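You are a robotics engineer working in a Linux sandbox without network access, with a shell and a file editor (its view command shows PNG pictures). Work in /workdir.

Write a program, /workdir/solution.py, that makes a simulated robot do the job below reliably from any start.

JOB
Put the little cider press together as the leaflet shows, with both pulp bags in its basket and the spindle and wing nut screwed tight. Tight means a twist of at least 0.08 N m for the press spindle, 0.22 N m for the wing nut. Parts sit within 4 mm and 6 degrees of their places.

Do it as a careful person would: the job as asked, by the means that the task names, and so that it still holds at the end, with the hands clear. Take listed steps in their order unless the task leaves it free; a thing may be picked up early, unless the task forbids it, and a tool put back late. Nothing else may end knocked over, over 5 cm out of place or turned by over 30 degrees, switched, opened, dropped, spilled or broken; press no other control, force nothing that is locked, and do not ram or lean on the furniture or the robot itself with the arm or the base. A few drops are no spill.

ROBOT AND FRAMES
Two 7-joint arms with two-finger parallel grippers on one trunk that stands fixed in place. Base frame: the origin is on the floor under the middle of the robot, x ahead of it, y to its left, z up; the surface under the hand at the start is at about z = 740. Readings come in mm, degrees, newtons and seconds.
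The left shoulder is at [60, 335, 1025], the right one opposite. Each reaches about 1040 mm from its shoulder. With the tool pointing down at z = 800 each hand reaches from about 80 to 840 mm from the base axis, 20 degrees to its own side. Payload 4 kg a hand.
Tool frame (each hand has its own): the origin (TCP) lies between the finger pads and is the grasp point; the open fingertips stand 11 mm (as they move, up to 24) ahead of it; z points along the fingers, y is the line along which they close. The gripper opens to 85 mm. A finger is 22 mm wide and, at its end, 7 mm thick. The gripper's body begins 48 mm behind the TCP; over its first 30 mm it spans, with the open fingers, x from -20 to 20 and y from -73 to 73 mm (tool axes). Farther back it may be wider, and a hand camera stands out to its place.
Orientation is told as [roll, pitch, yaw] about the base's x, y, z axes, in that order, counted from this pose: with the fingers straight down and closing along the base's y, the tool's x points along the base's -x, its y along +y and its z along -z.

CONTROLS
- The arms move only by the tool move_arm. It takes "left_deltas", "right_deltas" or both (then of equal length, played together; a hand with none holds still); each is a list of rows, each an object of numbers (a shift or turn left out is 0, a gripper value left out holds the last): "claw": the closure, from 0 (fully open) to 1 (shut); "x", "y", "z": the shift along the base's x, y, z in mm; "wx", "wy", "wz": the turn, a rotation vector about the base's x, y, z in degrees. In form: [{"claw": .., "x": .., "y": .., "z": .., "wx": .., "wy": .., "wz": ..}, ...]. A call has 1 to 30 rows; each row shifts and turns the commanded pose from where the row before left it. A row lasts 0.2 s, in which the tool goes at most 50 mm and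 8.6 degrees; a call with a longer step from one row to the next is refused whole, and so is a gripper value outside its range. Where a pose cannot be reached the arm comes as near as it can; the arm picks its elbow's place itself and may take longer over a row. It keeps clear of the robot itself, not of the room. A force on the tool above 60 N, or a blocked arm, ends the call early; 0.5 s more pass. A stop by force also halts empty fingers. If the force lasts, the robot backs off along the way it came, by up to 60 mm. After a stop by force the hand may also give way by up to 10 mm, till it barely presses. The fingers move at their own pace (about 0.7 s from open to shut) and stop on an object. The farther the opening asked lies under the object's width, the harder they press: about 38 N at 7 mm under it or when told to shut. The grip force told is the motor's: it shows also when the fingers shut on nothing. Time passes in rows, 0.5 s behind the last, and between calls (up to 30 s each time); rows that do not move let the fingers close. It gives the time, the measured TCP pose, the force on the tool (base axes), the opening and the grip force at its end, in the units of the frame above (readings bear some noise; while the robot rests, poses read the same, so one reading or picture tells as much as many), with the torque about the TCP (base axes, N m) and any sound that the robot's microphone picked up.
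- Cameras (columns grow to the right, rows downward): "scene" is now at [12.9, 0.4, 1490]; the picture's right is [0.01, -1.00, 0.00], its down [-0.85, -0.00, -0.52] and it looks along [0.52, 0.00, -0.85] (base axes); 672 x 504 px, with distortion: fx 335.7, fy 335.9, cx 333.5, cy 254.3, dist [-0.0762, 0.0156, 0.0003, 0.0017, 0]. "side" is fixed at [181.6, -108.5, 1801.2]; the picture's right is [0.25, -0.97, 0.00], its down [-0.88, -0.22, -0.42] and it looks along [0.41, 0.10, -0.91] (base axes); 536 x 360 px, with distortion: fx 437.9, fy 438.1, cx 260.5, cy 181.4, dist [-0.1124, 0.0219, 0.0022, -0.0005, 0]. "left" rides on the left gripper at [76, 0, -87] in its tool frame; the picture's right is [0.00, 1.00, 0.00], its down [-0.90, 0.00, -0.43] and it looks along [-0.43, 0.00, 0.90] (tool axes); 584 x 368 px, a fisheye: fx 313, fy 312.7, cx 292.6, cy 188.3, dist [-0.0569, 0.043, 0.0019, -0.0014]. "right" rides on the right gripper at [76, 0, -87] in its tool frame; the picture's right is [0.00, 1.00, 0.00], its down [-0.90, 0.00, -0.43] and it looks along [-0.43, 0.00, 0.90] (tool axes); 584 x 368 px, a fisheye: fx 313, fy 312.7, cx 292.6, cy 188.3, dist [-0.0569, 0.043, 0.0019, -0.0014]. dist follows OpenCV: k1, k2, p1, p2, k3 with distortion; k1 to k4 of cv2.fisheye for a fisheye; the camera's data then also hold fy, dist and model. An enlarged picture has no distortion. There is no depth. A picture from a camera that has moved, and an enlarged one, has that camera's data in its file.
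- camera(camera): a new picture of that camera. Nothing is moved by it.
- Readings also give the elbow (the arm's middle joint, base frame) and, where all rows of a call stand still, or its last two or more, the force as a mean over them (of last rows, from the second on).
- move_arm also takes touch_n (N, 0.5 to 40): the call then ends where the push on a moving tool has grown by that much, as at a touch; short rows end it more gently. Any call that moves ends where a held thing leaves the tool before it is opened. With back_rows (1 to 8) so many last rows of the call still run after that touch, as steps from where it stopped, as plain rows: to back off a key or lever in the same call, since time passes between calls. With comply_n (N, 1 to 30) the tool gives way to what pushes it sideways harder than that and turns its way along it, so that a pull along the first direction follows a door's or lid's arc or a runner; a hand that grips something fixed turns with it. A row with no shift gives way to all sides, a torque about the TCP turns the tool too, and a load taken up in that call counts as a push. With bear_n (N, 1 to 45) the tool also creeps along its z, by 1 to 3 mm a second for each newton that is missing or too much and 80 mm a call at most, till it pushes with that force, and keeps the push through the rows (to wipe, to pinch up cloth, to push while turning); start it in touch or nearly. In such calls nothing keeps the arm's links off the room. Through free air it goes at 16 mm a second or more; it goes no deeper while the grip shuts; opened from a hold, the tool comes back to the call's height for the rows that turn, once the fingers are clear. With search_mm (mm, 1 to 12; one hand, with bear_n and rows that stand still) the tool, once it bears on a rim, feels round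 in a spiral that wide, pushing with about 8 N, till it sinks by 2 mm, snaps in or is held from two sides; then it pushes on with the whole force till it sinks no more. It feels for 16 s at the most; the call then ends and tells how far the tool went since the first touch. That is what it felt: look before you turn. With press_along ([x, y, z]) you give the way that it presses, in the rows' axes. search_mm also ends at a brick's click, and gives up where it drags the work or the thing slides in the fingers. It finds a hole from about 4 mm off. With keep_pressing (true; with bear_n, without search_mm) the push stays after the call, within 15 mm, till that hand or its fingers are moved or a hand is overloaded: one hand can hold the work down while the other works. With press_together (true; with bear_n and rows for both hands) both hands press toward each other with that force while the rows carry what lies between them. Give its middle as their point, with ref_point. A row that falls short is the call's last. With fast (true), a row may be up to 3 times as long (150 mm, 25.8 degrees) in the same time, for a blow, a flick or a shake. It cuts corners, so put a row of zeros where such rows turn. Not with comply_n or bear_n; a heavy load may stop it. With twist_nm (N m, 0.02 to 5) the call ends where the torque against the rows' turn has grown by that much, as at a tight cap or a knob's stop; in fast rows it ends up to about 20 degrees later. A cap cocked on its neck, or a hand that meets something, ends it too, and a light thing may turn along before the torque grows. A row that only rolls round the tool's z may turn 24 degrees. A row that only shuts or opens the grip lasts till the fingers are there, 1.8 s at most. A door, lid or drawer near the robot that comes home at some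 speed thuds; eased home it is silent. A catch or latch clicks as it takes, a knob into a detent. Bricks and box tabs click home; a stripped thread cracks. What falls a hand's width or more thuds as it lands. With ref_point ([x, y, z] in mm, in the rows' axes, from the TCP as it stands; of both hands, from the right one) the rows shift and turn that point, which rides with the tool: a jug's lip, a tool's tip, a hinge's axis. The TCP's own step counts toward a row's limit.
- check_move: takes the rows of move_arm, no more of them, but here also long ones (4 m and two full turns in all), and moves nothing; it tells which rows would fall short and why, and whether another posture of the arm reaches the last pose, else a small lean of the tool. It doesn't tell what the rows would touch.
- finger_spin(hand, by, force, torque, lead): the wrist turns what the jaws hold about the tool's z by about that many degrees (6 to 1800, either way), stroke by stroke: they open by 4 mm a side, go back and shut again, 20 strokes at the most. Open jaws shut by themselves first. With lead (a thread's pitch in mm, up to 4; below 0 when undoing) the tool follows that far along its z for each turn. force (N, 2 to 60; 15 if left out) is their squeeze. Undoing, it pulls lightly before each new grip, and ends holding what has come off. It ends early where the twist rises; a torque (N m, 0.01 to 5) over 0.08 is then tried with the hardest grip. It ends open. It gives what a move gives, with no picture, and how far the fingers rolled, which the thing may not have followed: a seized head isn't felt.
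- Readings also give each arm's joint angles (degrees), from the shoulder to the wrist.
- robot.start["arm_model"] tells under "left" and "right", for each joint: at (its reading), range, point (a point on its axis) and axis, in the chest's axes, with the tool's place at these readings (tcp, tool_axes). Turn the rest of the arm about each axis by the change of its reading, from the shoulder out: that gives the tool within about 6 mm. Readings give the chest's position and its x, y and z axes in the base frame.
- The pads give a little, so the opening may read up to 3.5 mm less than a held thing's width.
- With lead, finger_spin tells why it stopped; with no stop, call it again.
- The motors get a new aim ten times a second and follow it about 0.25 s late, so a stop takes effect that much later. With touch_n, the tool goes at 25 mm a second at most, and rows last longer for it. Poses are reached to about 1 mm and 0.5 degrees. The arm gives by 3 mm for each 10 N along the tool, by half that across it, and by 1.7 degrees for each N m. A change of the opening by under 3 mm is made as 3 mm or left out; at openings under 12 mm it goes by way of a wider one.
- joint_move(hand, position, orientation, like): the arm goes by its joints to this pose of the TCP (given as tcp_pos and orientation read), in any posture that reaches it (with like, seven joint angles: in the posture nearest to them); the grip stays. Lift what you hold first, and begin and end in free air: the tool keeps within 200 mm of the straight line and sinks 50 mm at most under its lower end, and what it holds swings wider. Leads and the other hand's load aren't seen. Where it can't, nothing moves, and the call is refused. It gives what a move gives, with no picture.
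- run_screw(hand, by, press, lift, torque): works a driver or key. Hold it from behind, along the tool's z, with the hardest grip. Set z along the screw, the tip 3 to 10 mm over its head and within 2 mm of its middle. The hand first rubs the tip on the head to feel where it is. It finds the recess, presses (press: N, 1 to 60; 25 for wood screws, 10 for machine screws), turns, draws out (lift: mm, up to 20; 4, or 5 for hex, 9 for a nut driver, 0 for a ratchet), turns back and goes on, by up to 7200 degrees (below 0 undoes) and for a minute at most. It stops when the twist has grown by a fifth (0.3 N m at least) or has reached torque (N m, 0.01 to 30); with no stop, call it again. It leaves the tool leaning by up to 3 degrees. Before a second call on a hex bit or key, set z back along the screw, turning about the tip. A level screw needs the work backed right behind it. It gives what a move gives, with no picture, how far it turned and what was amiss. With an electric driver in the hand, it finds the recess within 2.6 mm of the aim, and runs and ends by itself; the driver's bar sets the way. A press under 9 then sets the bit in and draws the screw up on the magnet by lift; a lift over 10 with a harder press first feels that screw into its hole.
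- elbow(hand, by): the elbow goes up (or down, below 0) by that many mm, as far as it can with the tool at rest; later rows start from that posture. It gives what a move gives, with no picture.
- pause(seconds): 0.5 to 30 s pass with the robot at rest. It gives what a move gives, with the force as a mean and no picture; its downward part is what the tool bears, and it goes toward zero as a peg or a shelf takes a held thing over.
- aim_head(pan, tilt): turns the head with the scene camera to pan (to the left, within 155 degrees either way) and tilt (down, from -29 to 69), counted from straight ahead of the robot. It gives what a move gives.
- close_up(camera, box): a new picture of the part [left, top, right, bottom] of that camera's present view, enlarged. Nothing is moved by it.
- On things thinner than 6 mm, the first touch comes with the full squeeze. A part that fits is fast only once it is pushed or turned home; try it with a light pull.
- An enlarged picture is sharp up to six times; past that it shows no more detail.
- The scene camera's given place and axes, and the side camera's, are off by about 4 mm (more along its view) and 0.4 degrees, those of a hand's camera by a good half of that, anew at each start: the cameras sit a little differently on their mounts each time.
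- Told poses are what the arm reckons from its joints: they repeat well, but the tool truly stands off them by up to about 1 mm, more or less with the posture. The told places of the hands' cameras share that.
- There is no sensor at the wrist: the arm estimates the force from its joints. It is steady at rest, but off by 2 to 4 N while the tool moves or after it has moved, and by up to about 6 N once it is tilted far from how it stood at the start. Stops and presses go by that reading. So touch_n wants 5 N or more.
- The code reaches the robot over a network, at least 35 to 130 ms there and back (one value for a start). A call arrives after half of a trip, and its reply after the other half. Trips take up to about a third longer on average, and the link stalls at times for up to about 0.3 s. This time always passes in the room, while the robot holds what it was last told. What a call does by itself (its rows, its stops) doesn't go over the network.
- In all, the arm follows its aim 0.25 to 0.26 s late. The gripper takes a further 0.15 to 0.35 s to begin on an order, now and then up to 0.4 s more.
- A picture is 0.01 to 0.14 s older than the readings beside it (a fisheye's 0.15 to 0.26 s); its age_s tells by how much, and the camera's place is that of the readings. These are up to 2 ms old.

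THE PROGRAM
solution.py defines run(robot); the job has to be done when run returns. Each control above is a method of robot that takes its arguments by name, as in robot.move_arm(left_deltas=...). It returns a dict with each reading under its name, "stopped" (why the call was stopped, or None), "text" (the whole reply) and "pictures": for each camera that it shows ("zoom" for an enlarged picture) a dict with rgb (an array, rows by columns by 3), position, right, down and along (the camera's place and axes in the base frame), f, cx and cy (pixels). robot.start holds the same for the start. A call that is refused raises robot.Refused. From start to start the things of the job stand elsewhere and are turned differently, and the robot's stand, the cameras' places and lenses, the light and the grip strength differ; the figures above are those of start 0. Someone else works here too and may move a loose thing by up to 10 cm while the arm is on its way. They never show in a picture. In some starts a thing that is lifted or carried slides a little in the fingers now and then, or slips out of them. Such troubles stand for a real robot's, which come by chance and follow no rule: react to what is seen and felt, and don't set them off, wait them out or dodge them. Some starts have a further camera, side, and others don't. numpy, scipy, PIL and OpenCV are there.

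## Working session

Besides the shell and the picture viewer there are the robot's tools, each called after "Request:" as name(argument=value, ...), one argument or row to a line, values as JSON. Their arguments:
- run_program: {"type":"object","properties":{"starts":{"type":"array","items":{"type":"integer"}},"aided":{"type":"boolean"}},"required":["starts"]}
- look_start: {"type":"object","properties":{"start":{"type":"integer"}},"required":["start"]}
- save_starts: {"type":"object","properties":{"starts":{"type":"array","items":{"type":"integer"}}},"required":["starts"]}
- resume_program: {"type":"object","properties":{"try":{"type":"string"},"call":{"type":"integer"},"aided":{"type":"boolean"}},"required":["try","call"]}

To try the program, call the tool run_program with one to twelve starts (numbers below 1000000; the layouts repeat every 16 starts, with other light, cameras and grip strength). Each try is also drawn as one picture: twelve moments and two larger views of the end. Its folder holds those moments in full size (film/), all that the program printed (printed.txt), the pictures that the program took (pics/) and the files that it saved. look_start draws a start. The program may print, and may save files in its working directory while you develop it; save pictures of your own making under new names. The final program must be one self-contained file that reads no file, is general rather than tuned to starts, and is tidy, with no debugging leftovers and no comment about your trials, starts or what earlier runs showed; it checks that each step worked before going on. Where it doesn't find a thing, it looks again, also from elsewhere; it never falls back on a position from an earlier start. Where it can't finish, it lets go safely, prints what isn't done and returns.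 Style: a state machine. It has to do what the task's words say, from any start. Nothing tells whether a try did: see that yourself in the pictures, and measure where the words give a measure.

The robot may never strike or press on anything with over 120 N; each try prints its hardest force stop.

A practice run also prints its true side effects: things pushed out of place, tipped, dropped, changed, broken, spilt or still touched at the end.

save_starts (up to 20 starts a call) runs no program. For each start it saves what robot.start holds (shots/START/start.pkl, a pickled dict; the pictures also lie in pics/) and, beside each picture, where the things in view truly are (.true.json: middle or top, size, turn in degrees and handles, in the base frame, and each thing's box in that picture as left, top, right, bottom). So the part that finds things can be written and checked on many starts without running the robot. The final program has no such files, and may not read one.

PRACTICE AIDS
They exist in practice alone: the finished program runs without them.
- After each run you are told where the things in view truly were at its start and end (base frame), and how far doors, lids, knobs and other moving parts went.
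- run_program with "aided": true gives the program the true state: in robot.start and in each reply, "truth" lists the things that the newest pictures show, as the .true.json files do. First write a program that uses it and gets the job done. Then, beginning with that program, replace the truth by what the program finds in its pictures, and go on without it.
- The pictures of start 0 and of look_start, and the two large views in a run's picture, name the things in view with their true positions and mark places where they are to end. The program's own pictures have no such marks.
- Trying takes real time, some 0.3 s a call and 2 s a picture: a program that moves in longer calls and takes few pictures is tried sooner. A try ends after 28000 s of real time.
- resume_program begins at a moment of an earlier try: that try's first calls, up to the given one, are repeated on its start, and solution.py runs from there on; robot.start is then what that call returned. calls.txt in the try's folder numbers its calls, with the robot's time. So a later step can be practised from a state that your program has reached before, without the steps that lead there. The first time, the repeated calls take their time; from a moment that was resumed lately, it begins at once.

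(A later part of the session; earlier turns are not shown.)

```bash
cd /workdir && cat src/c_parts.py src/f_bench.py
```

```text
# ---------------------------------------------------------------- the parts, each in a frame at its foot

TOOL_DOWN = np.diag([-1.0, 1.0, -1.0])
SOCKET_RADIUS = 55.3
SOCKET_BEARINGS = [22.5 + 45 * k for k in range(8)]
PAN_FLOOR, PAN_TOP, HOOP_TOP, SPINDLE_TOP = 36.0, 54.0, 157.0, 204.5
SPINDLE_LENGTH = 182.0
BAG_FLAT, BAG_HEIGHT = -17.5, 104.0
ALL_ROUND = tuple(range(0, 360, 30))


def fingertip(opening):
    """How far the fingertips stand ahead of the TCP."""
    return float(np.interp(opening, [12, 25, 42, 64, 85], [24, 23.6, 22, 17.7, 11]))


@dataclass(frozen=True)
class Grip:
    """Where the fingertips meet a part, the hand's yaw and pitch there, and the part's width between the pads."""
    tip: tuple
    yaw: float
    width: float
    gap: float = 8.0
    pitch: float = 0.0

    @property
    def opening(self):
        return self.width + 2 * self.gap

    @property
    def tool(self):
        """The tool in the part's frame."""
        axes = turn([0, self.pitch, 0]) @ turn_z(self.yaw) @ TOOL_DOWN
        return Pose(self.tip - axes[:, 2] * fingertip(self.width), axes)

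    def centred(self, pose, tool):
        """A part's pose once the pads have turned and slid it into their middle."""
        tip, closing = pose(self.tip), tool.R[:, 1]
        twist = wrap(bearing(closing) - bearing(pose.R @ heading(self.yaw + 90)), 180)
        return pose.turned_about(tip, UP * twist).shifted(closing * ((tool.p - tip) @ closing))


def both_ways(tip, yaw, width, gap=8.0):
    return [Grip(tip, yaw + half_turn, width, gap) for half_turn in (0, 180)]


def slanted(height, depths, width, gap):
    """Grips on a part that lies on its back or front; the fingertips reach so deep past its middle."""
    return [Grip((side * (11 * heading(pitch)[0] - depth), 0, height), 90 + 90 * side, width, gap, side * pitch)
            for side, depth in zip((1, -1), depths) for pitch in (40, 50, 60)]


def lying(height, rolls):
    """Poses in which a part lies along x, rolled about its length; at a roll of 180 its front is up."""
    return [Pose(UP * height, turn([roll, 0, 0]) @ turn([0, 90, 0])) for roll in rolls]


class Kind:
    """A sort of thing.

    shape is its outline and bulk the room it takes; paint tells how much a colour is like its own; it looks the
    same after a turn by period (0: it is round); grips serve to put it into the press, spare grips only to move it.
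    It stands at rest, or lies in one of the falls once it has toppled.
    """

    def __init__(self, name, shape, paint, period, bulk=None, grips=(), spare_grips=(), lift=15.0, rest=Pose(),
                 falls=()):
        self.name, self.shape, self.paint, self.period = name, shape, paint, period
        self.grips, self.spare_grips, self.lift = list(grips), list(spare_grips), lift
        self.rest, self.falls = rest, list(falls)
        self.bulk = bulk or [prism for prism in shape if prism.solid]
        self.corners = np.vstack([prism.corners for prism in self.bulk])
        self.middle = (self.corners.min(0) + self.corners.max(0)) / 2
        self.radius = float(np.linalg.norm(self.corners - self.middle, axis=1).max())
        self.skin = skin(self.bulk, 7)

    @property
    def turns(self):
        return tuple(range(0, 360, self.period)) if self.period else ALL_ROUND


def red_paint(light, warm, red):
    return ramp(red - 0.5 * warm, 0.12, 0.28)


def wood_paint(light, warm, red):
    return ramp(warm, 0.2, 0.4) * ramp(red - 0.5 * warm, 0.08, 0.02)


def pale_paint(light, warm, red):
    return ramp(warm, 0.08, 0.2) * ramp(warm, 0.85, 0.65) * ramp(red - 0.5 * warm, 0.02, -0.03)


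def walnut_paint(light, warm, red):
    return ramp(warm, 0.1, 0.22) * ramp(red - 0.5 * warm, -0.05, -0.01) * ramp(red - 0.5 * warm, 0.25, 0.15)


def brass_paint(light, warm, red):
    return ramp(warm, 0.35, 0.7) * ramp(red - 0.5 * warm, -0.02, -0.1)


def iron_paint(light, warm, red):
    return ramp(light, -0.35, -0.65) * ramp(warm, 0.3, 0.15)


SOCKETS = [Prism(turned(wall, angle), PAN_FLOOR, PAN_TOP, 2.5, foot=False, contrast=(1, 0, 0.5))
           for angle in SOCKET_BEARINGS for wall in (
    rectangle(60.7, 64.0, -20.2, 20.2), rectangle(46.6, 49.9, -17.2, 17.2),
    rectangle(49.9, 60.7, 17.6, 20.2), rectangle(49.9, 60.7, -20.2, -17.6))]
RIM = [Prism(circle(94, 96), 28, 52, 4, solid=False, contrast=(0, 0, 1.3))]
SPOUT = Prism(rectangle(-17, 17, -118, -93), 30, 46, contrast=(0, 0, 1.3))
RACK_SLOTS = [Pose.at(x, y, 6) for x in (27.5, -27.5) for y in (-75, -25, 25, 75)]
IN_HOLDER = Pose.at(z=4)

PAN = Kind("pan", RIM + [SPOUT], red_paint, 360, bulk=[Prism(circle(94, 24), 24, PAN_TOP), SPOUT])
LEAFLET = Kind("leaflet", [Prism([[0, 0], [170, 0], [158, 278]], -215, 215, 6)], None, 360,
               rest=Pose(R=turn([90, 0, 0])))
RACK = Kind("rack", [Prism(rectangle(-50, 50, -105, 105), 0, 26, 4)], wood_paint, 180)
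HOLDER = Kind("spindle holder", [Prism(rectangle(-22, 22, -22, 22), 0, 40)], wood_paint, 90)
STAVE = Kind("stave", [Prism(rectangle(-5, 5, -17, 17), 0, 115.5, 1, most=12),
                       Prism(rectangle(-3.4, 3.4, -15.4, 15.4), 115.5, 118, 0.7, foot=False, creases=True, most=10)],
             wood_paint, 180, bulk=[Prism(rectangle(-5, 5, -17, 17), 0, 118)], grips=both_ways((0, 0, 88), 90, 10, 7),
             spare_grips=slanted(70, [3.5], 34, 8), lift=28, falls=lying(5, [180]))
HOOP = Kind("hoop", [Prism(circle(67.5, 72), 0, 18.5, 4, solid=False, creases=True),
                     Prism(circle(53.5, 72), 15, 18.5, 4, hole=True, creases=True)],
            iron_paint, 0,
            bulk=[Prism(turned(np.vstack([arc(67.5, -10, 10, 3), arc(53.5, 10, -10, 2)]), angle), 0, 18.5)
                  for angle in range(0, 360, 20)],
            grips=[grip for angle in ALL_ROUND
                   for grip in both_ways((*(60.5 * heading(angle))[:2], 7.5), angle + 90, 13.5)])
SPINDLE = Kind("spindle", [Prism(circle(7, 24), 13.5, SPINDLE_LENGTH - 2, 2),
                           Prism(circle(5, 24), 3, SPINDLE_LENGTH, 2)],
               None, 0, grips=[Grip((0, 0, SPINDLE_LENGTH - 32), angle, 14, 10) for angle in ALL_ROUND], lift=42)
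HALF_MOON = np.vstack([arc(43.6, -69.6, 69.6, 13) - [26.5, 0], [[-17, 34.5], [-17, -34.5]]])
BAG_TOP = [Prism(HALF_MOON, 100.5, 101.7, 2, contrast=(1, 0, 0))]
BAG = Kind("pulp bag", [Prism(HALF_MOON, 4, 101.7)], pale_paint, 360,
           bulk=[Prism(np.vstack([arc(44.5, -70, 70, 9) - [26.8, 0], [[-17.7, 35], [-17.7, -35]]]), 0, BAG_HEIGHT)],
           grips=both_ways((-9, 0, 80), 0, 82, 1.6), falls=lying(17.8, [180, 10, -10]),
           spare_grips=both_ways((0, 0, 78), 90, 35, 12) + slanted(60, [16.2, 2], 82, 1.6))
BOARD = Kind("board", [Prism(arc(47.6, -88.8, 88.8, 25), 0, 12), Prism(rectangle(15.5, 45.5, -6, 6), 12, 27, 2)],
             pale_paint, 360, grips=both_ways((31, 0, 14), 0, 12),
             spare_grips=both_ways((31, 0, 16), 0, 12, 6) + both_ways((30.5, 0, 16), 90, 30, 6))
BLOCK = Kind("block", [Prism(rectangle(-28, 28, -11, 11), 0, 24, 2)], walnut_paint, 180,
             grips=both_ways((0, 0, 9), 90, 56, 7), spare_grips=both_ways((0, 0, 6), 0, 22, 10))
WASHER = Kind("washer", [Prism(circle(28.5), 0, 8, 2.5, solid=False, creases=True),
                         Prism(circle(9.3, 24), 7, 8, 2, hole=True, creases=True)],
              None, 0, bulk=[Prism(circle(28.5, 16), 0, 8)],
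              grips=[Grip((0, 0, 1.8), angle, 57) for angle in ALL_ROUND])
NUT = Kind("wing nut", [Prism(circle(16, 36), 0, 24, 2), Prism(circle(7.2, 24), 12, 24, 2, hole=True)] + [
    Prism(turned(rectangle(inner, outer, -4.2, 4.2), angle), low, high, 2) for angle in (0, 180)
    for inner, outer, low, high in ((15, 27, 4, 27), (27, 39, 8, 32), (39, 50, 14, 34.5))],
    brass_paint, 180, grips=both_ways((0, 0, 6), 0, 32, 9))


def stocked_rack(slots):
    """The rack as it looks with staves in these slots."""
    staves = [Prism(rectangle(-5, 5, -17, 17) + slot.p[:2], 26, 123) for slot in slots]
    return Kind("rack", RACK.shape + staves, wood_paint, 180 if len(slots) == len(RACK_SLOTS) else 360)


@dataclass(eq=False)
class Seat:
    """A part's place in the pan's frame.

    The part waits at hover above it, which it nears from the side if aside is given, and is let go at release.
    """
    kind: Kind
    pose: Pose
    hover: float
    release: float = 0.0
    aside: tuple = (0, 0, 0)


def leaflet_steps():
    """The seats in the leaflet's order; those of one step may be filled in any order."""
    return [
        [Seat(STAVE, Pose.at(yaw=angle) * Pose.at(SOCKET_RADIUS, 0, PAN_FLOOR), 22) for angle in SOCKET_BEARINGS],
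        [Seat(HOOP, Pose.at(z=HOOP_TOP - 18.5), 22, release=8)],
        [Seat(SPINDLE, Pose.at(z=SPINDLE_TOP - SPINDLE_LENGTH), 36, release=11)],
        [Seat(BAG, Pose.at(27 * s, 0, PAN_FLOOR, 90 - 90 * s), 126, release=42.5, aside=(16 * s, 0, 0))
         for s in (1, -1)],
        [Seat(BOARD, Pose.at(0.6 * s, 0, 140, 90 - 90 * s), 22, aside=(16 * s, 0, 0)) for s in (1, -1)],
        [Seat(BLOCK, Pose.at(0, 21.5 * s, 152), 20, aside=(0, 16 * s, 0)) for s in (1, -1)],
        [Seat(WASHER, Pose.at(z=176), 33)],
        [Seat(NUT, Pose.at(z=184), 25, release=17)]]


class Thing:
    """A thing at its place. With a carrier (the rack, the holder, the pan or a hand) it moves as that does."""

    def __init__(self, kind, pose, carrier=None):
        self.kind, self.seat = kind, None
        self.put(pose, carrier)

    def put(self, pose, carrier=None):
        self.carrier, self.local = carrier, carrier.pose.inverse() * pose if carrier else pose

    @property
    def pose(self):
        return self.carrier.pose * self.local if self.carrier else self.local

    @property
    def middle(self):
        return self.pose(self.kind.middle)

    @property
    def corners(self):
        return self.pose(self.kind.corners)

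    @property
    def toppled(self):
        return self.pose.tilt > 60 and bool(self.kind.falls)

    @property
    def body(self):
        return self.kind.bulk, self.pose


# ---------------------------------------------------------------- what stands on the table

LOOSE_KINDS = (BAG, HOOP, BOARD, BLOCK, NUT, WASHER, STAVE)
PARKED_HAND = Kind("parked hand", [Prism(circle(115, 12), 0, 700)], None, 0)
NEAR = 12.0
TRAVEL_HEIGHTS = (135, 175, 220, 265)


class Bench:
    """The things on the table and the seats that they are to fill."""

    def __init__(self):
        self.level = 740.0
        self.steps = leaflet_steps()
        self.things, self.shunned, self.upset = [], [], set()
        self.area = np.zeros((0, 2))
        self.pan = self.overview = None

    def of(self, kind):
        return [thing for thing in self.things if thing.kind is kind]

    def on(self, carrier):
        return [thing for thing in self.things if thing.carrier is carrier]

    def standing(self, but=None):
        """All things that no hand holds."""
        return [thing for thing in self.things if thing is not but and not isinstance(thing.carrier, Arm)]

    def screens(self, but=None):
        """The bodies that may hide a thing; the parts in the pan belong to its shape."""
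        return [thing.body for thing in self.standing(but)
                if thing is not self.pan and not (but is self.pan and thing.carrier is but)]

    def press(self):
        """The shape of the pan with the parts in it."""
        shape = SOCKETS + RIM * bool(self.on(self.pan))
        for part in self.on(self.pan):
            shape += [prism.placed(part.local, mute=True) for prism in part.kind.bulk if part.kind is not STAVE]
            if part.kind in (STAVE, HOOP, SPINDLE):
                shape += [prism.placed(part.local, step=3) for prism in part.kind.shape]
        return shape

    def spare(self, kind):
        return [thing for thing in self.of(kind) if not thing.seat]

    def open_seats(self):
        """The seats that are still empty, step by step."""
        filled = [thing.seat for thing in self.things]
        steps = [[seat for seat in step if seat not in filled] for step in self.steps]
        return [step for step in steps if step]

    def lacks(self, kind):
        """How many things of a kind have yet to be found."""
        return max(sum(seat.kind is kind for step in self.steps for seat in step), 1) - len(self.of(kind))

    def looks(self, kind):
        """A kind as it now looks, which for the pan and the rack depends on the parts in them."""
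        if kind is PAN and self.pan and self.on(self.pan):
            basket = Prism(circle(63, 12), PAN_FLOOR, HOOP_TOP, mute=True)
            return Kind("pan", PAN.shape + [basket], red_paint, 360, PAN.bulk)
        if kind is not RACK:
            return kind
        return stocked_rack([stave.local for stave in self.on(self.of(RACK)[0])] if self.of(RACK) else RACK_SLOTS)

    def add(self, kind, pose):
        thing = Thing(kind, pose)
        stock = {RACK: [(STAVE, slot) for slot in RACK_SLOTS], HOLDER: [(SPINDLE, IN_HOLDER)]}.get(kind, [])
        self.things += [thing] + [Thing(part, pose * place, thing) for part, place in stock]
        self.pan = thing if kind is PAN else self.pan
        return thing

    def discover(self, search, kind):
        """Looks for the things of a kind that have yet to be found. Gives whether one was."""
        lacking = self.lacks(kind)
        for _ in range(lacking if kind is not STAVE or self.of(RACK) else 0):
            shunned = [point for sort, point in self.shunned if sort is kind]
            found, score = search.find(self.looks(kind), shunned=shunned)
            if kind in self.upset and kind.falls:
                found, score = best([(found, score), search.find(kind, rests=kind.falls, shunned=shunned)])
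            if score < SURE:
                break
            thing = self.add(kind, found.pose)
            search.take(thing, *self.on(thing))
        return self.lacks(kind) < lacking

    def follow(self, search, thing):
        """Looks whether the pan, the rack or the holder has been moved."""
        looks, pose = self.looks(thing.kind), thing.pose
        found, score = search.find(looks, near=pose(looks.middle), yaws=[pose.yaw])
        if score < SURE or norm(found.pose.p - pose.p) > 10:
            found, score = best([(found, score), search.find(looks, yaws=pose.yaw + np.arange(-36, 37, 12))])
            if score >= SURE and norm(found.pose.p - pose.p) > 10:
                thing.put(Pose.at(*found.pose.p, pose.yaw + wrap(found.pose.yaw - pose.yaw, looks.period)))

    def survey(self, view):
        """Brings all places up to date from a picture of the whole table."""
        self.overview = view
        self.things = [thing for thing in self.things if thing.carrier or thing.kind not in LOOSE_KINDS]
        search = Search(view, self.level)
        for kind in (PAN, RACK, BAG, LEAFLET, HOLDER) + LOOSE_KINDS[1:]:
            for thing in self.of(kind) if kind not in LOOSE_KINDS else ():
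                if kind is PAN or self.on(thing):
                    self.follow(search, thing)
                search.take(thing, *self.on(thing))
            if kind is not LEAFLET:
                self.discover(search, kind)
            elif self.lacks(kind) and (pose := search.leaflet()):
                search.take(self.add(kind, pose))
        corners = [thing.corners for thing in self.standing() if thing.kind is not LEAFLET]
        if corners:
            outline = np.vstack([hull(np.vstack(corners)), self.area])
            front = search.table_front(np.vstack(corners)[:, 0].min())
            self.area = hull(np.vstack([outline, outline * [0, 1] + [front, 0]]).clip([front, -np.inf]))

    def room(self, arm, points, but=None):
        """How near these points of an arm come to any thing or to the other, parked hand."""
        parked = Thing(PARKED_HAND, Pose.at(arm.home.p[0], -arm.home.p[1], self.level))
        return float(gap_to(self.standing(but) + [parked], points).min())

    def headroom(self):
        """The least height for a load on its way across the table: over all loose parts, wherever they stand."""
        kinds = [HOLDER] + [seat.kind for step in self.open_seats() for seat in step]
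        return min(max(kind.corners[:, 2].max() for kind in kinds) + 28, TRAVEL_HEIGHTS[0])

    def route(self, arm, goal, opening):
        """Three legs, up, across and down, each a list of stances with the room around the hand there."""
        before, after = arm.outline(arm.opening), arm.outline(opening)
        outlines = (before, np.vstack([before, after]), after)
        to_table = arm.load and goal.pose(after)[:, 2].min() < self.level + self.headroom()
        for height in (self.headroom(), *TRAVEL_HEIGHTS) if to_table else TRAVEL_HEIGHTS:
            tops = [end.shifted(UP * max(self.level + height - end.pose(outlines[1])[:, 2].min(), 0))
                    for end in (arm.goal, goal)]
            legs = [[arm.eased(stance) for stance in [a] + a.steps(b, 28, 7.5)]
                    for a, b in itertools.pairwise([arm.goal, *tops, goal])]
            if all(arm.reaches(stance) for leg in legs for stance in leg):
                up, across, down = ([(stance, self.room(arm, stance.pose(outline))) for stance in leg]
                                    for leg, outline in zip(legs, outlines))
                if min(room for _, room in across) >= NEAR and min(room for _, room in down) > 0:
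                    return up, across, down
        return None

    def free_poses(self, part, allowed):
        """Poses in which a part could be set down on the allowed spots of the table, the best first."""
        kind = part.kind
        grid = [vec(*p, self.level) for p in np.mgrid[260:900:20, -500:500:20].reshape(2, -1).T]
        spots = np.array([spot for spot in grid if inset(self.area, spot) > 25 and allowed(spot)])
        if not len(spots):
            return []
        foot = skin([Prism(hull(kind.corners - kind.middle), 4, 4)], 12)
        radius = np.linalg.norm(foot, axis=1).max()
        costs = 100 * self.overview.clutter(spots, radius + 10) + np.linalg.norm(spots - part.middle, axis=1) / 40
        for sort, point in self.shunned:
            costs += 50 * (sort is None) * (np.linalg.norm(spots - point, axis=1) < 2 * radius)
        poses = []
        for yaw in ALL_ROUND:
            points = spots[:, None] + Pose.at(yaw=yaw)(foot)
            gaps = gap_to(self.standing(part), points.reshape(-1, 3)).reshape(points.shape[:2])
            gaps = np.minimum(gaps, inset(self.area, points) - 8).min(1).clip(None, 45)
            poses += [(cost - gap, Pose.at(*spot, yaw) * Pose(-flat(kind.middle)))
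                      for spot, cost, gap in zip(spots, costs, gaps) if gap > 8]
        return [pose for _, pose in sorted(poses, key=lambda pair: pair[0])]


# ---------------------------------------------------------------- choosing a grip

@dataclass
class Plan:
    """An arm takes a part with the tool at a pose in the part's frame.

    With a seat, the goal is the part's pose in the pan's frame; without, it is a spot on the table.
    """
    arm: Arm
    part: Thing
    grip: Grip
    tool: Pose
    goal: Pose = None
    seat: Seat = None
    cost: float = 0.0

    @property
    def pick(self):
        return self.arm.stance_for(self.part.pose * self.tool)

    def over(self, rise):
        """The stance in which the fingertips stand so far above the part."""
        pick = self.pick
        return self.arm.eased(pick.shifted(UP * (rise + self.part.corners[:, 2].max() - pick.p[2] + 22)))


def strain(arm, stance, roll=175):
    """Grows as a stance nears the arm's limits."""
    return abs(arm.roll(stance) - roll) / 120 + max(arm.stretch(stance) - 690, 0) / 15


def grasps(bench, arm, part, grips, lean, ignored=None):
    """The ways in which an arm can take a part; with lean, the hand may lean to reach it."""
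    for grip in grips:
        if bool(grip.pitch) != part.toppled:
            continue
        stance = exact = arm.stance_for(part.pose * grip.tool)
        if lean and not grip.pitch:
            stance = arm.eased(exact, spare=9)
            fingers = hand_skin(round(grip.width))
            stance = stance.shifted(UP * (exact.pose(fingers)[:, 2].min() - stance.pose(fingers)[:, 2].min()))
        plan = Plan(arm, part, grip, part.pose.inverse() * stance.pose)
        if norm(stance.lean) > (55 if grip.pitch else 28) or not arm.reaches(stance, 6):
            continue
        if not (lean or arm.reaches(stance.shifted(UP * part.kind.lift))):
            continue
        hand = stance.pose(hand_skin(round(grip.opening)))
        room = bench.room(arm, hand, ignored or part)
        if room > (0.5 if part.carrier else 3) and gap_to([part], hand).min() > grip.gap / 4:
            sideways = abs(stance.lean @ stance.pose.R[:, 0])
            slant = abs(norm(stance.lean) - 40 * part.toppled)
            plan.cost = strain(arm, stance) + max(18 - room, 0) / 3 + slant / 8 + sideways / 3 + 8 / grip.gap
            yield plan


def direct_plan(bench, arm, parts, seat, ignored=None):
    """The best way for an arm to take one of the parts straight to the seat, if there is one."""
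    kind, pan, plans = seat.kind, bench.pan.pose, []
    neighbours = [thing.local.p for thing in bench.on(bench.pan) if kind is STAVE]
    roll = 175 + 100 * arm.side * (kind is NUT)
    for part in parts:
        for plan, yaw in itertools.product(grasps(bench, arm, part, kind.grips, False, ignored), kind.turns):
            goal = seat.pose * Pose.at(yaw=yaw)
            tool = goal.shifted(UP * seat.release) * plan.tool
            put = arm.stance_for(pan * tool)
            if arm.reaches(put, 6) and arm.reaches(put.shifted(UP * min(seat.hover - seat.release, 40))):
                blind = sum(norm(flat(p - (tool * CAMERA).p)) < 55 for p in neighbours)
                cost = plan.cost + strain(arm, put, roll) + abs(put.yaw - plan.pick.yaw) / 200 + 3 * blind
                plans.append((Plan(arm, part, plan.grip, plan.tool, goal, seat, cost), put))
    for plan, put in sorted(plans, key=lambda pair: pair[0].cost):
        if bench.room(arm, put.shifted(UP * 3).pose(hand_skin(round(plan.grip.opening))), ignored or plan.part) > 0.3:
            return plan
    return None


def relay_plan(bench, arms, builder, parts, seat, spared=()):
    """A way to set one of the parts down where the builder can take it to the seat, if there is one.

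    The table within reach of the spared arms is left free.
    """
    kind = seat.kind

    @functools.cache
    def goals(arm, part):
        return bench.free_poses(part, lambda spot: arm.spans(spot) and builder.spans(spot)
                                and not any(other.spans(spot, -90) for other in spared))

    @functools.cache
    def onward(part, goal):
        return direct_plan(bench, builder, [Thing(kind, goal)], seat, part)

    def choices(plan):
        arm, part, hand = plan.arm, plan.part, hand_skin(round(plan.grip.opening))
        puts = ((goal, arm.stance_for(goal * plan.tool)) for goal in goals(arm, part))
        puts = (pair for pair in puts if arm.reaches(pair[1], 15) and not arm.cramped(pair[1].shifted(UP * 50)))
        for goal, put in itertools.islice(puts, 200):
            room = bench.room(arm, put.pose(hand), part)
            if room > 6 and onward(part, goal):
                cost = strain(arm, put) + max(18 - room, 0) / 3 + abs(put.yaw - plan.pick.yaw) / 200
                yield replace(plan, goal=goal, cost=cost + onward(part, goal).cost)

    plans = [plan for arm in arms for part in parts
             for plan in grasps(bench, arm, part, kind.spare_grips + kind.grips, True)]
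    for plan in sorted(plans, key=lambda plan: plan.cost)[:12]:
        if found := list(itertools.islice(choices(plan), 12)):
            return min(found, key=lambda choice: choice.cost)
    return None


def righting_plan(bench, arms, builder, parts, seat):
    """A way to stand a toppled part on its other end, if there is one."""
    toppled = [part for part in parts if part.toppled]
    for part in toppled:
        part.put(part.pose.turned_about(part.middle, part.pose.R[:, 0] * 180))
    return relay_plan(bench, arms, builder, toppled, seat)


def clearing_plan(bench, builder, helper):
    """A way to move a part out of the strip of table that both arms reach, if there is one."""
    seats = {seat.kind: seat for step in bench.open_seats() for seat in step}
    parts = [part for part in bench.on(None) if part.kind in seats and helper.spans(part.middle, -40)]
    for part in sorted(parts, key=lambda part: max(norm(part.middle - arm.shoulder) for arm in (builder, helper))):
        if plan := relay_plan(bench, [builder], builder, [part], seats[part.kind], [helper]):
            return plan
    return None
```

```bash
cd /workdir && cat src/g_job.py
```

```text
# ---------------------------------------------------------------- the job

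SPINDLE_TWIST, NUT_TWIST, LAST_NUT_TWIST, THREAD_LEAD = 0.15, 0.32, 0.42, 2.0
EASY_REACH, LONGEST_PULL, FINGER_TO_PAN_AXIS = 628.0, 46.0, 36.0
BAG_TUCK = 1.2
MOST_ASKEW, MOST_ASIDE = 4.5, 3.4
MOST_TROUBLES, MOST_STATES = 8, 500


class State(enum.Enum):
    SURVEY = "looks over the table"
    SEEK = "looks for a missing thing with the hands' cameras"
    CALIBRATE = "learns how the cameras sit"
    PULL_PAN = "draws the pan within easy reach"
    FIND_PAN = "takes a close look at the pan"
    CHOOSE = "chooses the next part and the way to take it"
    PICK = "takes the part"
    SET_DOWN = "sets the part down within the builder's reach"
    SEAT = "puts the part into its seat"
    SCREW_SPINDLE = "screws the spindle tight"
    SCREW_NUT = "screws the wing nut tight"
    CHECK = "looks how the part sits"
    SQUARE_BAG = "pushes the bag straight"
    RECOVER = "gets clear after trouble"
    GIVE_UP = "lets go safely"
    FINISH = "takes the hands away"
    END = "has ended"


SCREWING = {SPINDLE: State.SCREW_SPINDLE, NUT: State.SCREW_NUT}


class Job:
    """The state machine. Each state is a method that gives the next state."""

    def __init__(self, robot):
        self.link = Link(robot)
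        self.arms = [Arm(self.link, name) for name in ("left", "right")]
        self.bench = Bench()
        self.builder = self.helper = self.plan = self.origin = None
        self.scene_shift = np.zeros(3)
        self.pan_is_sure = self.pan_was_sought = self.survey_is_fresh = False
        self.troubles = self.corrections = 0
        self.brushed = []

    def run(self, state=State.SURVEY):
        for count in range(MOST_STATES):
            if state is State.END:
                return
            try:
                state = getattr(self, state.name.lower())()
            except Trouble as trouble:
                print(f"Trouble while the robot {state.value}: {trouble}.")
                state = self.after(trouble, state)
            if count == MOST_STATES - 10 and state is not State.END:
                state = State.GIVE_UP

    def after(self, trouble, state):
        self.troubles += 1
        if self.plan:
            self.bench.upset.add(self.plan.part.kind)
        for arm in self.arms:
            if arm.load and isinstance(trouble, Lost):
                arm.load.put(self.origin.pose, self.origin.carrier)
                arm.load = None
        if state is State.FINISH:
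            return State.END
        if state is State.GIVE_UP:
            return State.FINISH
        return State.RECOVER if self.troubles <= MOST_TROUBLES else State.GIVE_UP

    # ------------------------------------------------------------ moving about

    def travel(self, arm, goal, opening=None):
        """Takes the hand over all things to the goal, slowly wherever it comes near one."""
        for other in self.arms:
            if other is not arm and goal is not arm.home:
                self.park(other)
        opening = arm.opening if opening is None else opening
        legs = self.bench.route(arm, goal, opening)
        if not legs:
            raise Trouble(f"the {arm.name} hand has no free way")
        for leg in legs:
            if leg is legs[1] and abs(opening - arm.opening) > 2:
                arm.set_opening(opening)
            steps = [(b, min(room_a, room_b) < NEAR) for (a, room_a), (b, room_b) in itertools.pairwise(leg)
                     if norm(a.p - b.p) + a.angle_to(b) > 0.2]
            for near, stretch in itertools.groupby(steps, key=lambda step: step[1]):
                stances = [stance for stance, _ in stretch]
                if not near:
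                    arm.move(*stances)
                elif not arm.feel(*stances, force=10):
                    raise Trouble(f"the {arm.name} hand touched something on its way")

    def park(self, arm):
        if norm(arm.pose.p - arm.home.p) > 10:
            self.travel(arm, arm.home)

    def rise(self, arm, by, force=15.0):
        """Lifts the hand slowly."""
        top = arm.goal.p[2] + by
        for _ in range(2):
            if arm.feel(*map(arm.eased, arm.goal.steps(arm.goal.at_height(top), 20, 8)), force=force):
                return
        raise Trouble(f"the {arm.name} hand is held back")

    def let_go(self, arm, carrier=None):
        """Opens the fingers and lifts them over the part."""
        part, pose, arm.load = arm.load, arm.load.pose, None
        part.put(pose, carrier)
        arm.set_opening(arm.grip.opening)
        self.rise(arm, part.corners[:, 2].max() - arm.pose.p[2] + 30)

    def put_down(self, arm):
        """Lowers the load till something bears it, and lets it go."""
        arm.feel(arm.eased(arm.goal.at_height(self.bench.level)), force=6)
        self.let_go(arm)

    # ------------------------------------------------------------ looking

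    def overview(self):
        """A sharp picture of the whole work area from the head."""
        self.link.call("aim_head", pan=0, tilt=52)
        whole = View(self.link.call("camera", camera="scene")["pictures"]["scene"])
        pixels = whole.project([(*corner, self.bench.level + z) for corner in WORK_AREA for z in (0, 130)])
        columns, rows = (np.linspace(pixels[:, i].min(), pixels[:, i].max(), count) for i, count in ((0, 4), (1, 3)))
        view = View(mosaic([self.link.enlarge("scene", whole, np.array([xs, ys]).T + [[-5], [5]])
                            for ys in itertools.pairwise(rows) for xs in itertools.pairwise(columns)]))
        view.frame = view.frame.shifted(self.scene_shift)
        return view

    def look_from_above(self, arm, point, radius, distance, rolls=(60, 130, 200, 270), but=None):
        """A picture of the place round a point, from the first of these rolls that the hand can get to."""
        for roll in rolls:
            stance = arm.facing(point, distance, roll)
            hand = stance.pose(arm.outline(arm.opening))
            if self.bench.room(arm, hand) > 20 and self.bench.route(arm, stance, arm.opening):
                self.travel(arm, stance)
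                view = arm.look(around(point, radius), self.bench.screens(but))
                view.screens += [arm.load.body] if arm.load else []
                return view
        return None

    def sight(self, arm, part):
        """Finds out just where the part stands that the hand is over."""
        bench = self.bench
        sought = part.carrier if part.carrier in bench.of(RACK) + bench.of(HOLDER) else part
        if sought.carrier is None:
            looks = bench.looks(sought.kind)
            others = [thing for thing in bench.standing(sought) if thing.carrier is not sought]
            view = arm.look(margin_round(sought.pose(looks.corners), 30))
            yaw, rests = (bearing(sought.pose.R[:, 2]), looks.falls) if sought.toppled else (sought.pose.yaw, None)
            yaws = yaw + np.array([0, -10, 10, -20, 20][:5 if looks.period else 1])
            found, score = Search(view, bench.level, others).find(looks, sought.pose(looks.middle), yaws, rests)
            if score < SURE:
                bench.shunned += [(sought.kind, sought.middle)] * (self.survey_is_fresh and self.troubles > 0)
                raise Trouble(f"the {sought.kind.name} is not where it was seen")
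            sought.put(found.pose)
        if part.kind is SPINDLE and part.carrier:
            view = arm.look(margin_round(part.corners, 12), bench.screens(part))
            part.put(fit(view, SPINDLE.shape, part.pose, (0.7, 0.7, 0, 0.7, 0.7, 0), (4, 2, 1))[0], part.carrier)

    def look_at_load(self, arm, pushed=False):
        """Finds out how the part lies in the fingers: it may have slid down, and a push may have tilted it."""
        load = arm.load
        span = margin_round(np.vstack([arm.hold(load.kind.corners) + UP * down for down in (0, 15)]), 12)
        twin = arm.look(arm.pose(span))
        arm.move(arm.eased(arm.goal.shifted(UP * 15 + 2.5 * arm.goal.pose.R[:, 1])))
        view = arm.look(arm.pose(span), self.bench.screens())
        view.twins.append(twin)
        arm.hold = match_load(view, load.kind, arm.hold, pushed)
        load.put(view.tool * arm.hold, arm)

    def look_at_pan(self, arm):
        """Makes sure from beside the load that the pan stands where it did."""
        bench, pan = self.bench, self.bench.pan
        top = max(thing.corners[:, 2].max() for thing in bench.on(pan) + [pan])
        span = np.vstack([around(pan.pose(UP * PAN_FLOOR), 100), around(flat(pan.pose.p) + UP * top, 75)])
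        view = arm.look(span, bench.screens(pan) + [arm.load.body])
        pose, share = fit(view, bench.press(), pan.pose, (2, 2, 0, 0, 0, 1), (2.5, 1.2, 0.7))
        shift = pose.p - pan.pose.p
        if share > 0.48:
            pan.put(pose if arm.load.kind is STAVE else pan.pose.shifted(unit(shift) * max(norm(shift) - 1.2, 0)))
        elif not self.pan_was_sought:
            raise Trouble("the pan is not to be made out where it was")

    def look_at_seated(self, arm, part, place):
        """The pose of a part that the hand has just let go near a place, or None if it does not show there.

        A bag's turn shows well only from one of its ends.
        """
        bench = self.bench
        view = arm.look(margin_round(place(part.kind.corners), 15), bench.screens(part))
        pose, share = match_seated(view, part.kind, place, bench.pan.pose.p)
        if share < 0.6 or part.kind is BAG:
            now, end_on = arm.roll(arm.goal), arm.side * (place.yaw + 90 - bearing(place.p - arm.shoulder)) % 180
            rolls = sorted((end_on, end_on + 180), key=lambda roll: abs(roll - 175)) * (part.kind is BAG)
            rolls += sorted((60, 130, 200, 270), key=lambda roll: abs(abs(roll - now) - 100))
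            if view := self.look_from_above(arm, place(part.kind.middle), part.kind.radius + 20, 260, rolls, part):
                pose, share = best([(pose, min(share, 0.55)), match_seated(view, part.kind, place, bench.pan.pose.p)])
        return pose if share > 0.5 else None

    # ------------------------------------------------------------ states: getting ready

    def onward(self):
        """The state that follows once the table has been looked at."""
        if not self.bench.pan:
            return State.SEEK
        if not self.builder:
            return State.CALIBRATE
        if not self.pan_is_sure:
            return State.FIND_PAN
        if self.plan and self.plan.arm.load:
            return State.SEAT if self.plan.seat else State.SET_DOWN
        return State.CHOOSE

    def survey(self):
        for arm in self.arms:
            self.park(arm)
        before = self.bench.pan and self.bench.pan.pose
        self.bench.survey(self.overview())
        self.pan_is_sure &= bool(before) and self.bench.pan.pose is before
        self.survey_is_fresh = True
        return self.onward()

    def seek(self):
        bench = self.bench
        kind = bench.open_seats()[0][0].kind if bench.pan else PAN
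        source = {STAVE: RACK, SPINDLE: HOLDER}.get(kind, kind)
        kind = source if bench.lacks(source) else kind
        points = [vec(x, y, bench.level) for y in (-90, -350, 170, 430) for x in (720, 450)]
        for point in points:
            arm = min(self.arms, key=lambda arm: norm(point - arm.shoulder))
            view = self.look_from_above(arm, point, 190, 400, (30, 90, 150))
            if view and bench.discover(Search(view, bench.level, bench.standing()), kind):
                return self.onward()
        bench.shunned.clear()
        raise Trouble(f"no {kind.name} is to be seen")

    def pan_sightings(self, arm, viewpoints):
        """Views of the sockets, each with the pan's pose as it shows there."""
        pan, sightings = self.bench.pan, []
        for distance, rolls in viewpoints:
            view = self.look_from_above(arm, pan.pose(UP * PAN_TOP), 125, distance, rolls, pan)
            pose, share = match_pan(view, SOCKETS, pan.pose, (0, 8, -8)) if view else (None, 0)
            if share > 0.65:
                sightings.append((view, pose))
        if len(sightings) < 0.6 * len(viewpoints):
            raise Trouble("the pan is not where it was seen")
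        return sightings

    def touch_pan_floor(self, arm, middle, yaw):
        """Lowers the shut fingers onto the floor between the sockets. Gives the floor's height."""
        stance = arm.stance_for(Stance(flat(middle) + UP * (self.bench.level + PAN_FLOOR + 24), yaw).pose)
        self.travel(arm, arm.eased(stance.shifted(UP * 35)), 0)
        arm.feel(arm.eased(stance.shifted(UP * 6)))
        if arm.feel(arm.eased(stance.shifted(-UP * 12)), force=6, pace=1.5) or arm.pose.p[2] > stance.p[2] + 10:
            raise Trouble("the pan's floor is not where it seemed")
        return arm.pose(vec(0, 0, 24))[2]

    def calibrate(self):
        bench, seen = self.bench, self.bench.pan.pose
        source = (bench.of(RACK) + [bench.pan])[0]
        builder, helper = sorted(self.arms, key=lambda arm: norm(source.pose.p - arm.shoulder))
        sightings = self.pan_sightings(builder, [(260, (40, 70)), (180, (110, 130)), (250, (180, 200)),
                                                 (180, (250, 230)), (230, (320, 290))])
        middle = np.mean([pose.p for _, pose in sightings], 0)
        bench.level = self.touch_pan_floor(builder, middle, bearing(middle - builder.shoulder) + 175) - PAN_FLOOR
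        self.rise(builder, 30)
        guess = Pose.at(*middle[:2], bench.level, sightings[0][1].yaw)
        sightings = [(view, pose * Pose.at(yaw=45 * round(wrap(guess.yaw - pose.yaw) / 45)))
                     for view, pose in sightings]
        builder.mount, pose = adjust_mount(sightings, guess, (20, 20, 0, 0, 0, 10))
        pose = face_spout([view for view, _ in sightings], pose)
        shift = flat(pose.p - seen.p)
        if norm(shift) > 25:
            raise Trouble("the pan has been moved")
        self.scene_shift = self.scene_shift + shift
        bench.overview.frame, bench.area = bench.overview.frame.shifted(shift), bench.area + shift[:2]
        for thing in bench.on(None):
            thing.put(thing.pose.shifted(pose.p - seen.p))
        bench.pan.put(pose)
        sightings = self.pan_sightings(helper, [(270, (30, 60)), (200, (100, 70)), (240, (190, 150))])
        helper.mount, _ = adjust_mount(sightings, pose, (0.5, 0.5, 0.3, 0, 0, 0.2))
        self.builder, self.helper, self.pan_is_sure = builder, helper, True
        return State.PULL_PAN

    def pull_pan(self):
        bench, arm, pan = self.bench, self.builder, self.bench.pan
        span = flat(arm.shoulder - pan.pose.p)
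        distance = min(norm(span) - EASY_REACH, LONGEST_PULL)
        if distance < 4:
            return State.CHOOSE
        ways = [heading(bearing(span) + angle) for angle in (0, 15, -15, 30, -30)]
        way = max(ways, key=lambda way: min(bench.room(arm, pan.pose.shifted(way * distance)(PAN.skin), pan), 15))
        self.touch_pan_floor(arm, pan.pose.p, bearing(way))
        self.rise(arm, 4)
        start, target = arm.goal, pan.pose.shifted(way * distance)
        for _ in range(4):
            short = (target.p - arm.pose(vec(0, 0, 20))) @ way + FINGER_TO_PAN_AXIS
            if short > 1.5:
                arm.feel(arm.goal.shifted(way * short), force=40, pace=2)
        pulled = max((arm.pose(vec(0, 0, 20)) - pan.pose.p) @ way - FINGER_TO_PAN_AXIS, 0)
        pan.put(pan.pose.shifted(way * pulled))
        arm.feel(arm.eased(start.shifted(way * (pulled + 15))), force=40)
        self.rise(arm, 35)
        return State.FIND_PAN

    def find_pan(self):
        pan = self.bench.pan
        arms = sorted((self.builder, self.helper), key=lambda arm: bool(arm.load))
        for arm, rolls in itertools.product(arms, ((130, 60), (270, 200))):
            view = self.look_from_above(arm, pan.pose(UP * PAN_TOP), 125, 330 + 130 * bool(arm.load), rolls, pan)
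            pose, share = match_pan(view, self.bench.press(), pan.pose) if view else (None, 0)
            if share > 0.52:
                shift, twist = norm(pose.p - pan.pose.p), abs(wrap(pose.yaw - pan.pose.yaw))
                if shift > 4 or share > 0.8 and (shift > 2 or twist > 1.5):
                    pan.put(pose)
                self.pan_is_sure = self.pan_was_sought = True
                return self.onward()
        raise Trouble("the pan is not where it was seen")

    # ------------------------------------------------------------ states: fetching a part

    def choose(self):
        bench, builder = self.bench, self.builder
        if not bench.open_seats():
            return State.FINISH
        seat = max(bench.open_seats()[0], key=lambda seat: norm(bench.pan.pose(seat.pose.p) - builder.shoulder))
        parts = bench.spare(seat.kind)
        if not parts:
            return State.SEEK if self.survey_is_fresh else State.SURVEY
        self.plan = (direct_plan(bench, builder, parts, seat) or relay_plan(bench, self.arms, builder, parts, seat)
                     or righting_plan(bench, self.arms, builder, parts, seat)
                     or clearing_plan(bench, builder, self.helper))
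        if not self.plan:
            raise Trouble(f"no hand can take the {seat.kind.name}")
        return State.PICK

    def pick(self):
        plan = self.plan
        arm, part, grip, before = plan.arm, plan.part, plan.grip, plan.pick
        self.travel(arm, plan.over(45), grip.opening)
        self.sight(arm, part)
        if norm(plan.pick.p - before.p) > 12 or plan.pick.angle_to(before) > 10:
            return State.CHOOSE
        self.survey_is_fresh = self.pan_was_sought = False
        arm.settle(plan.over(30), 0.8)
        if grip.gap < 3 and arm.feel(plan.over(14)):
            arm.settle(plan.over(14), 0.3)
        if not arm.feel(plan.over(0), plan.pick) and norm(arm.pose.p - plan.pick.p) > 2.5:
            raise Trouble(f"the fingers met something beside the {part.kind.name}")
        arm.set_opening(0)
        if abs(arm.opening - grip.width) > 4:
            arm.set_opening(grip.opening)
            self.bench.things.remove(part)
            raise Trouble(f"the fingers did not get the {part.kind.name}")
        self.origin = Thing(part.kind, part.pose, part.carrier)
        arm.load, arm.grip, arm.hold = part, grip, arm.pose.inverse() * grip.centred(part.pose, arm.pose)
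        part.put(arm.pose * arm.hold, arm)
        if plan.seat and part.kind in SCREWING and self.origin.carrier is self.bench.pan:
            return SCREWING[part.kind]
        self.rise(arm, part.kind.lift, force=30)
        return State.SEAT if plan.seat else State.SET_DOWN

    def lay(self, arm, pose):
        """Takes the load to a pose and lowers it till it touches. Gives whether it found the table there."""
        def holding(rise):
            return arm.eased(arm.stance_for(pose.shifted(UP * rise) * arm.load.local.inverse()))

        self.travel(arm, holding(arm.load.kind.lift + 5))
        self.look_at_load(arm, pushed=bool(arm.grip.pitch))
        arm.feel(holding(4), force=7)
        return not arm.feel(holding(-9), force=5, pace=2) and arm.load.pose.p[2] < pose.p[2] + 4.5

    def set_down(self):
        arm, part, goal = self.plan.arm, self.plan.part, self.plan.goal
        if not self.lay(arm, goal):
            self.bench.shunned.append((None, goal(part.kind.middle)))
            self.rise(arm, 20)
            self.lay(arm, self.origin.pose)
            self.let_go(arm)
            raise Trouble(f"there is no bare table where the {part.kind.name} was to go")
        self.let_go(arm)
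        part.put(goal)
        return State.CHOOSE

    # ------------------------------------------------------------ states: putting it together

    def over_seat(self, rise, aside=(0, 0, 0)):
        """The stance that holds the load so far above its seat."""
        arm, pose = self.plan.arm, self.bench.pan.pose * self.plan.goal.shifted(UP * rise + aside)
        return arm.eased(arm.stance_for(pose * arm.load.local.inverse()))

    def offset(self):
        """From the seat to the part."""
        return self.plan.part.pose.p - self.bench.pan.pose(self.plan.goal.p)

    def aim(self, pushed):
        """Brings the load right over its seat."""
        arm, seat = self.plan.arm, self.plan.seat
        self.look_at_load(arm, pushed)
        self.look_at_pan(arm)
        if not arm.feel(self.over_seat(seat.hover, seat.aside), self.over_seat(seat.hover)):
            raise Trouble(f"the {seat.kind.name} met something over its seat")
        arm.settle(self.over_seat(seat.hover), 0.3)

    def lower(self, force):
        """Lowers the load into its seat, feeling round if it stays on a rim. Gives whether it got there."""
        arm, seat = self.plan.arm, self.plan.seat
        highest = seat.release + (9 if seat.kind is STAVE else 4.5)
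        if seat.kind is SPINDLE:
            beside = 12 * unit(flat(arm.shoulder - arm.pose.p))
            arm.feel(self.over_seat(seat.release + 8, beside), force=6)
            arm.feel(self.over_seat(seat.release - 8, beside), force=6, pace=1.5)
            highest = self.offset()[2] - 1.2
            self.rise(arm, 5)
            arm.settle(self.over_seat(highest + 5), 0.3)
        stances = [self.over_seat(rise) for rise in np.linspace(self.offset()[2], seat.release + 3, 4)[1:]]
        if arm.feel(*stances, force=6):
            arm.feel(self.over_seat(seat.release - 7 * (seat.kind is not BAG)), force=6, pace=1.5)
        if self.offset()[2] > highest:
            arm.bear(force, search_mm=3)
        return self.offset()[2] <= highest

    def seat(self):
        arm, seat = self.plan.arm, self.plan.seat
        self.travel(arm, self.over_seat(seat.hover + 10, seat.aside))
        for force in (10, 16, 25):
            self.aim(pushed=force > 10)
            if self.lower(force):
                break
            self.rise(arm, seat.hover + 5 - self.offset()[2], force=30)
        else:
            raise Trouble(f"the {seat.kind.name} does not go into its seat")
        if seat.kind in SCREWING:
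            return SCREWING[seat.kind]
        if seat.kind is STAVE:
            arm.bear(force)
        if seat.kind is BAG:
            # Near the spindle, the bag's foot clears the sockets as it slides down.
            arm.settle(self.over_seat(seat.release, -BAG_TUCK * unit(seat.aside)), 0.3)
        self.let_go(arm, self.bench.pan)
        return State.CHECK

    def screw_spindle(self):
        arm, spindle = self.plan.arm, self.plan.part
        spindle.put(self.bench.pan.pose * self.plan.goal, self.bench.pan)
        arm.load, stops = None, []
        for _ in range(8):
            reply = self.link.call("finger_spin", hand=arm.name, by=720, force=20, torque=SPINDLE_TWIST,
                                   lead=THREAD_LEAD)
            arm.goal = arm.stance
            stops.append(reply["stopped"] or "")
            if tight := "twist" in stops[-1] or sum("too hard" in stop for stop in stops) > 2:
                break
        self.rise(arm, 45)
        if not tight:
            raise Trouble("the spindle does not get tight")
        return State.CHECK

    def turn_nut(self, arm):
        """One stroke, as far as the wrist rolls, and slow near the washer. Gives whether the nut is tight.

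        The twist is read with some noise, so a stop counts only if a slower try meets that twist too.
        """
        roll = arm.roll(arm.stance)
        angle = min(roll - 60 if arm.side > 0 else 286 - roll, 232)
        pace = 8.0 if self.offset()[2] > 3 else 3.0
        if arm.play([{"wz": -pace}] * max(int(angle / pace), 1), bear_n=7, twist_nm=NUT_TWIST) or self.offset()[2] > 8:
            return False
        if arm.play([{"wz": -1.5}] * 30, twist_nm=LAST_NUT_TWIST):
            return arm.reading("wrist_torque")[2] > NUT_TWIST
        return "torque" in self.link.readings["stopped"]

    def take_nut_again(self, arm):
        """Rolls the wrist back by half a turn if it can, and grips the hub between the wings."""
        nut, pan = self.plan.part, self.bench.pan
        back = Stance(arm.goal.p, arm.goal.yaw + 180)
        if 35 < arm.roll(back) < 310:
            arm.move(back)
            nut.put(nut.pose * Pose.at(yaw=180), pan)
        pose = self.look_at_seated(arm, nut, nut.pose)
        if not pose:
            raise Trouble("the wing nut is not to be seen on the spindle")
        nut.put(Pose.at(*pose.p, pose.yaw), pan)
        stance = arm.stance_for(nut.pose * self.plan.grip.tool)
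        over = stance.at_height(arm.goal.p[2])
        arm.move(arm.eased(over))
        arm.settle(arm.eased(over))
        if not arm.feel(stance):
            raise Trouble("the fingers met the wing nut")
        arm.set_opening(0)
        nut.put(nut.pose, arm)
        arm.load = nut

    def screw_nut(self):
        arm, nut = self.plan.arm, self.plan.part
        for _ in range(40):
            if not arm.load:
                self.take_nut_again(arm)
            tight = self.turn_nut(arm)
            self.let_go(arm, self.bench.pan)
            if tight:
                self.plan.goal = nut.local
                return State.CHECK
        raise Trouble("the wing nut does not get tight")

    def check(self):
        bench, plan = self.bench, self.plan
        arm, part, seat = plan.arm, plan.part, plan.seat
        place = bench.pan.pose * plan.goal
        part.put(place, bench.pan)
        arm.move(arm.eased(arm.goal.shifted(UP * 35)))
        pose = self.look_at_seated(arm, part, place)
        if not pose and not part.seat:
            bench.things.remove(part)
            raise Trouble(f"the {part.kind.name} is not in its seat")
        if pose and part.kind in (BAG, BOARD, BLOCK):
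            error = place.inverse() * pose
            part.put(Pose.at(*pose.p[:2], place.p[2], pose.yaw), bench.pan)
            if (abs(error.yaw) > MOST_ASKEW or norm(flat(error.p)) > MOST_ASIDE) and self.corrections < 3:
                self.corrections += 1
                return State.SQUARE_BAG if part.kind is BAG else State.CHOOSE
        part.seat = seat
        if self.brushed:
            other = self.brushed.pop()
            self.plan = replace(plan, part=other, seat=other.seat, goal=other.seat.pose)
            return State.CHECK
        self.troubles = self.corrections = 0
        return State.CHOOSE if any(seat.kind is step[0].kind for step in bench.open_seats()) else State.SURVEY

    def square_bag(self):
        """One fingertip of the open hand pushes back the end of the bag's flat side that stands out.

        The finger may brush the other bag, which is therefore looked at again.
        """
        arm, bag, opening = self.plan.arm, self.plan.part, 76
        bag.seat = self.plan.seat
        place = self.bench.pan.pose * self.plan.goal
        error = place.inverse() * bag.pose
        end = np.sign(error.yaw + error.p[1])
        start = error((BAG_FLAT, 35 * end, 0))[0] - 2.5

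        def pad_at(x, height):
            grips = both_ways((x + opening / 2, 31 * end, height), 90, opening)
            stances = [arm.stance_for(place * grip.tool) for grip in grips]
            return arm.eased(min(stances, key=lambda stance: strain(arm, stance)))

        self.travel(arm, pad_at(start, BAG_HEIGHT + 75), opening)
        arm.feel(pad_at(start, BAG_HEIGHT + 10))
        arm.settle(pad_at(start, BAG_HEIGHT + 10))
        arm.feel(pad_at(start, BAG_HEIGHT - 11), force=6, pace=3)
        arm.feel(arm.goal.shifted(place.R[:, 0] * (BAG_FLAT + 2 + self.corrections - start)), force=8, pace=1.5)
        arm.feel(arm.goal.shifted(-5 * place.R[:, 0]), force=8, pace=1.5)
        self.rise(arm, 50)
        self.brushed = [other for other in self.bench.of(BAG) if other.seat and other is not bag]
        return State.CHECK

    # ------------------------------------------------------------ states: trouble and the end

    def recover(self):
        self.pan_is_sure, self.brushed = False, []
        for arm in self.arms:
            arm.goal = arm.stance
            if norm(arm.pose.p - arm.home.p) > 10:
                risen = arm.feel(arm.eased(arm.goal.shifted(UP * 30)), force=25)
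                if arm.load and not risen:
                    self.put_down(arm)
        return State.SURVEY

    def give_up(self):
        for arm in self.arms:
            if arm.load:
                with contextlib.suppress(Trouble):
                    self.lay(arm, self.origin.pose)
                self.put_down(arm)
        return State.FINISH

    def finish(self):
        missing = [seat.kind.name for step in self.bench.open_seats() for seat in step]
        print("Not done: " + ", ".join(missing) + "." if missing else "The press is put together.")
        for arm in self.arms:
            self.park(arm)
        return State.END


def run(robot):
    Job(robot).run()
```

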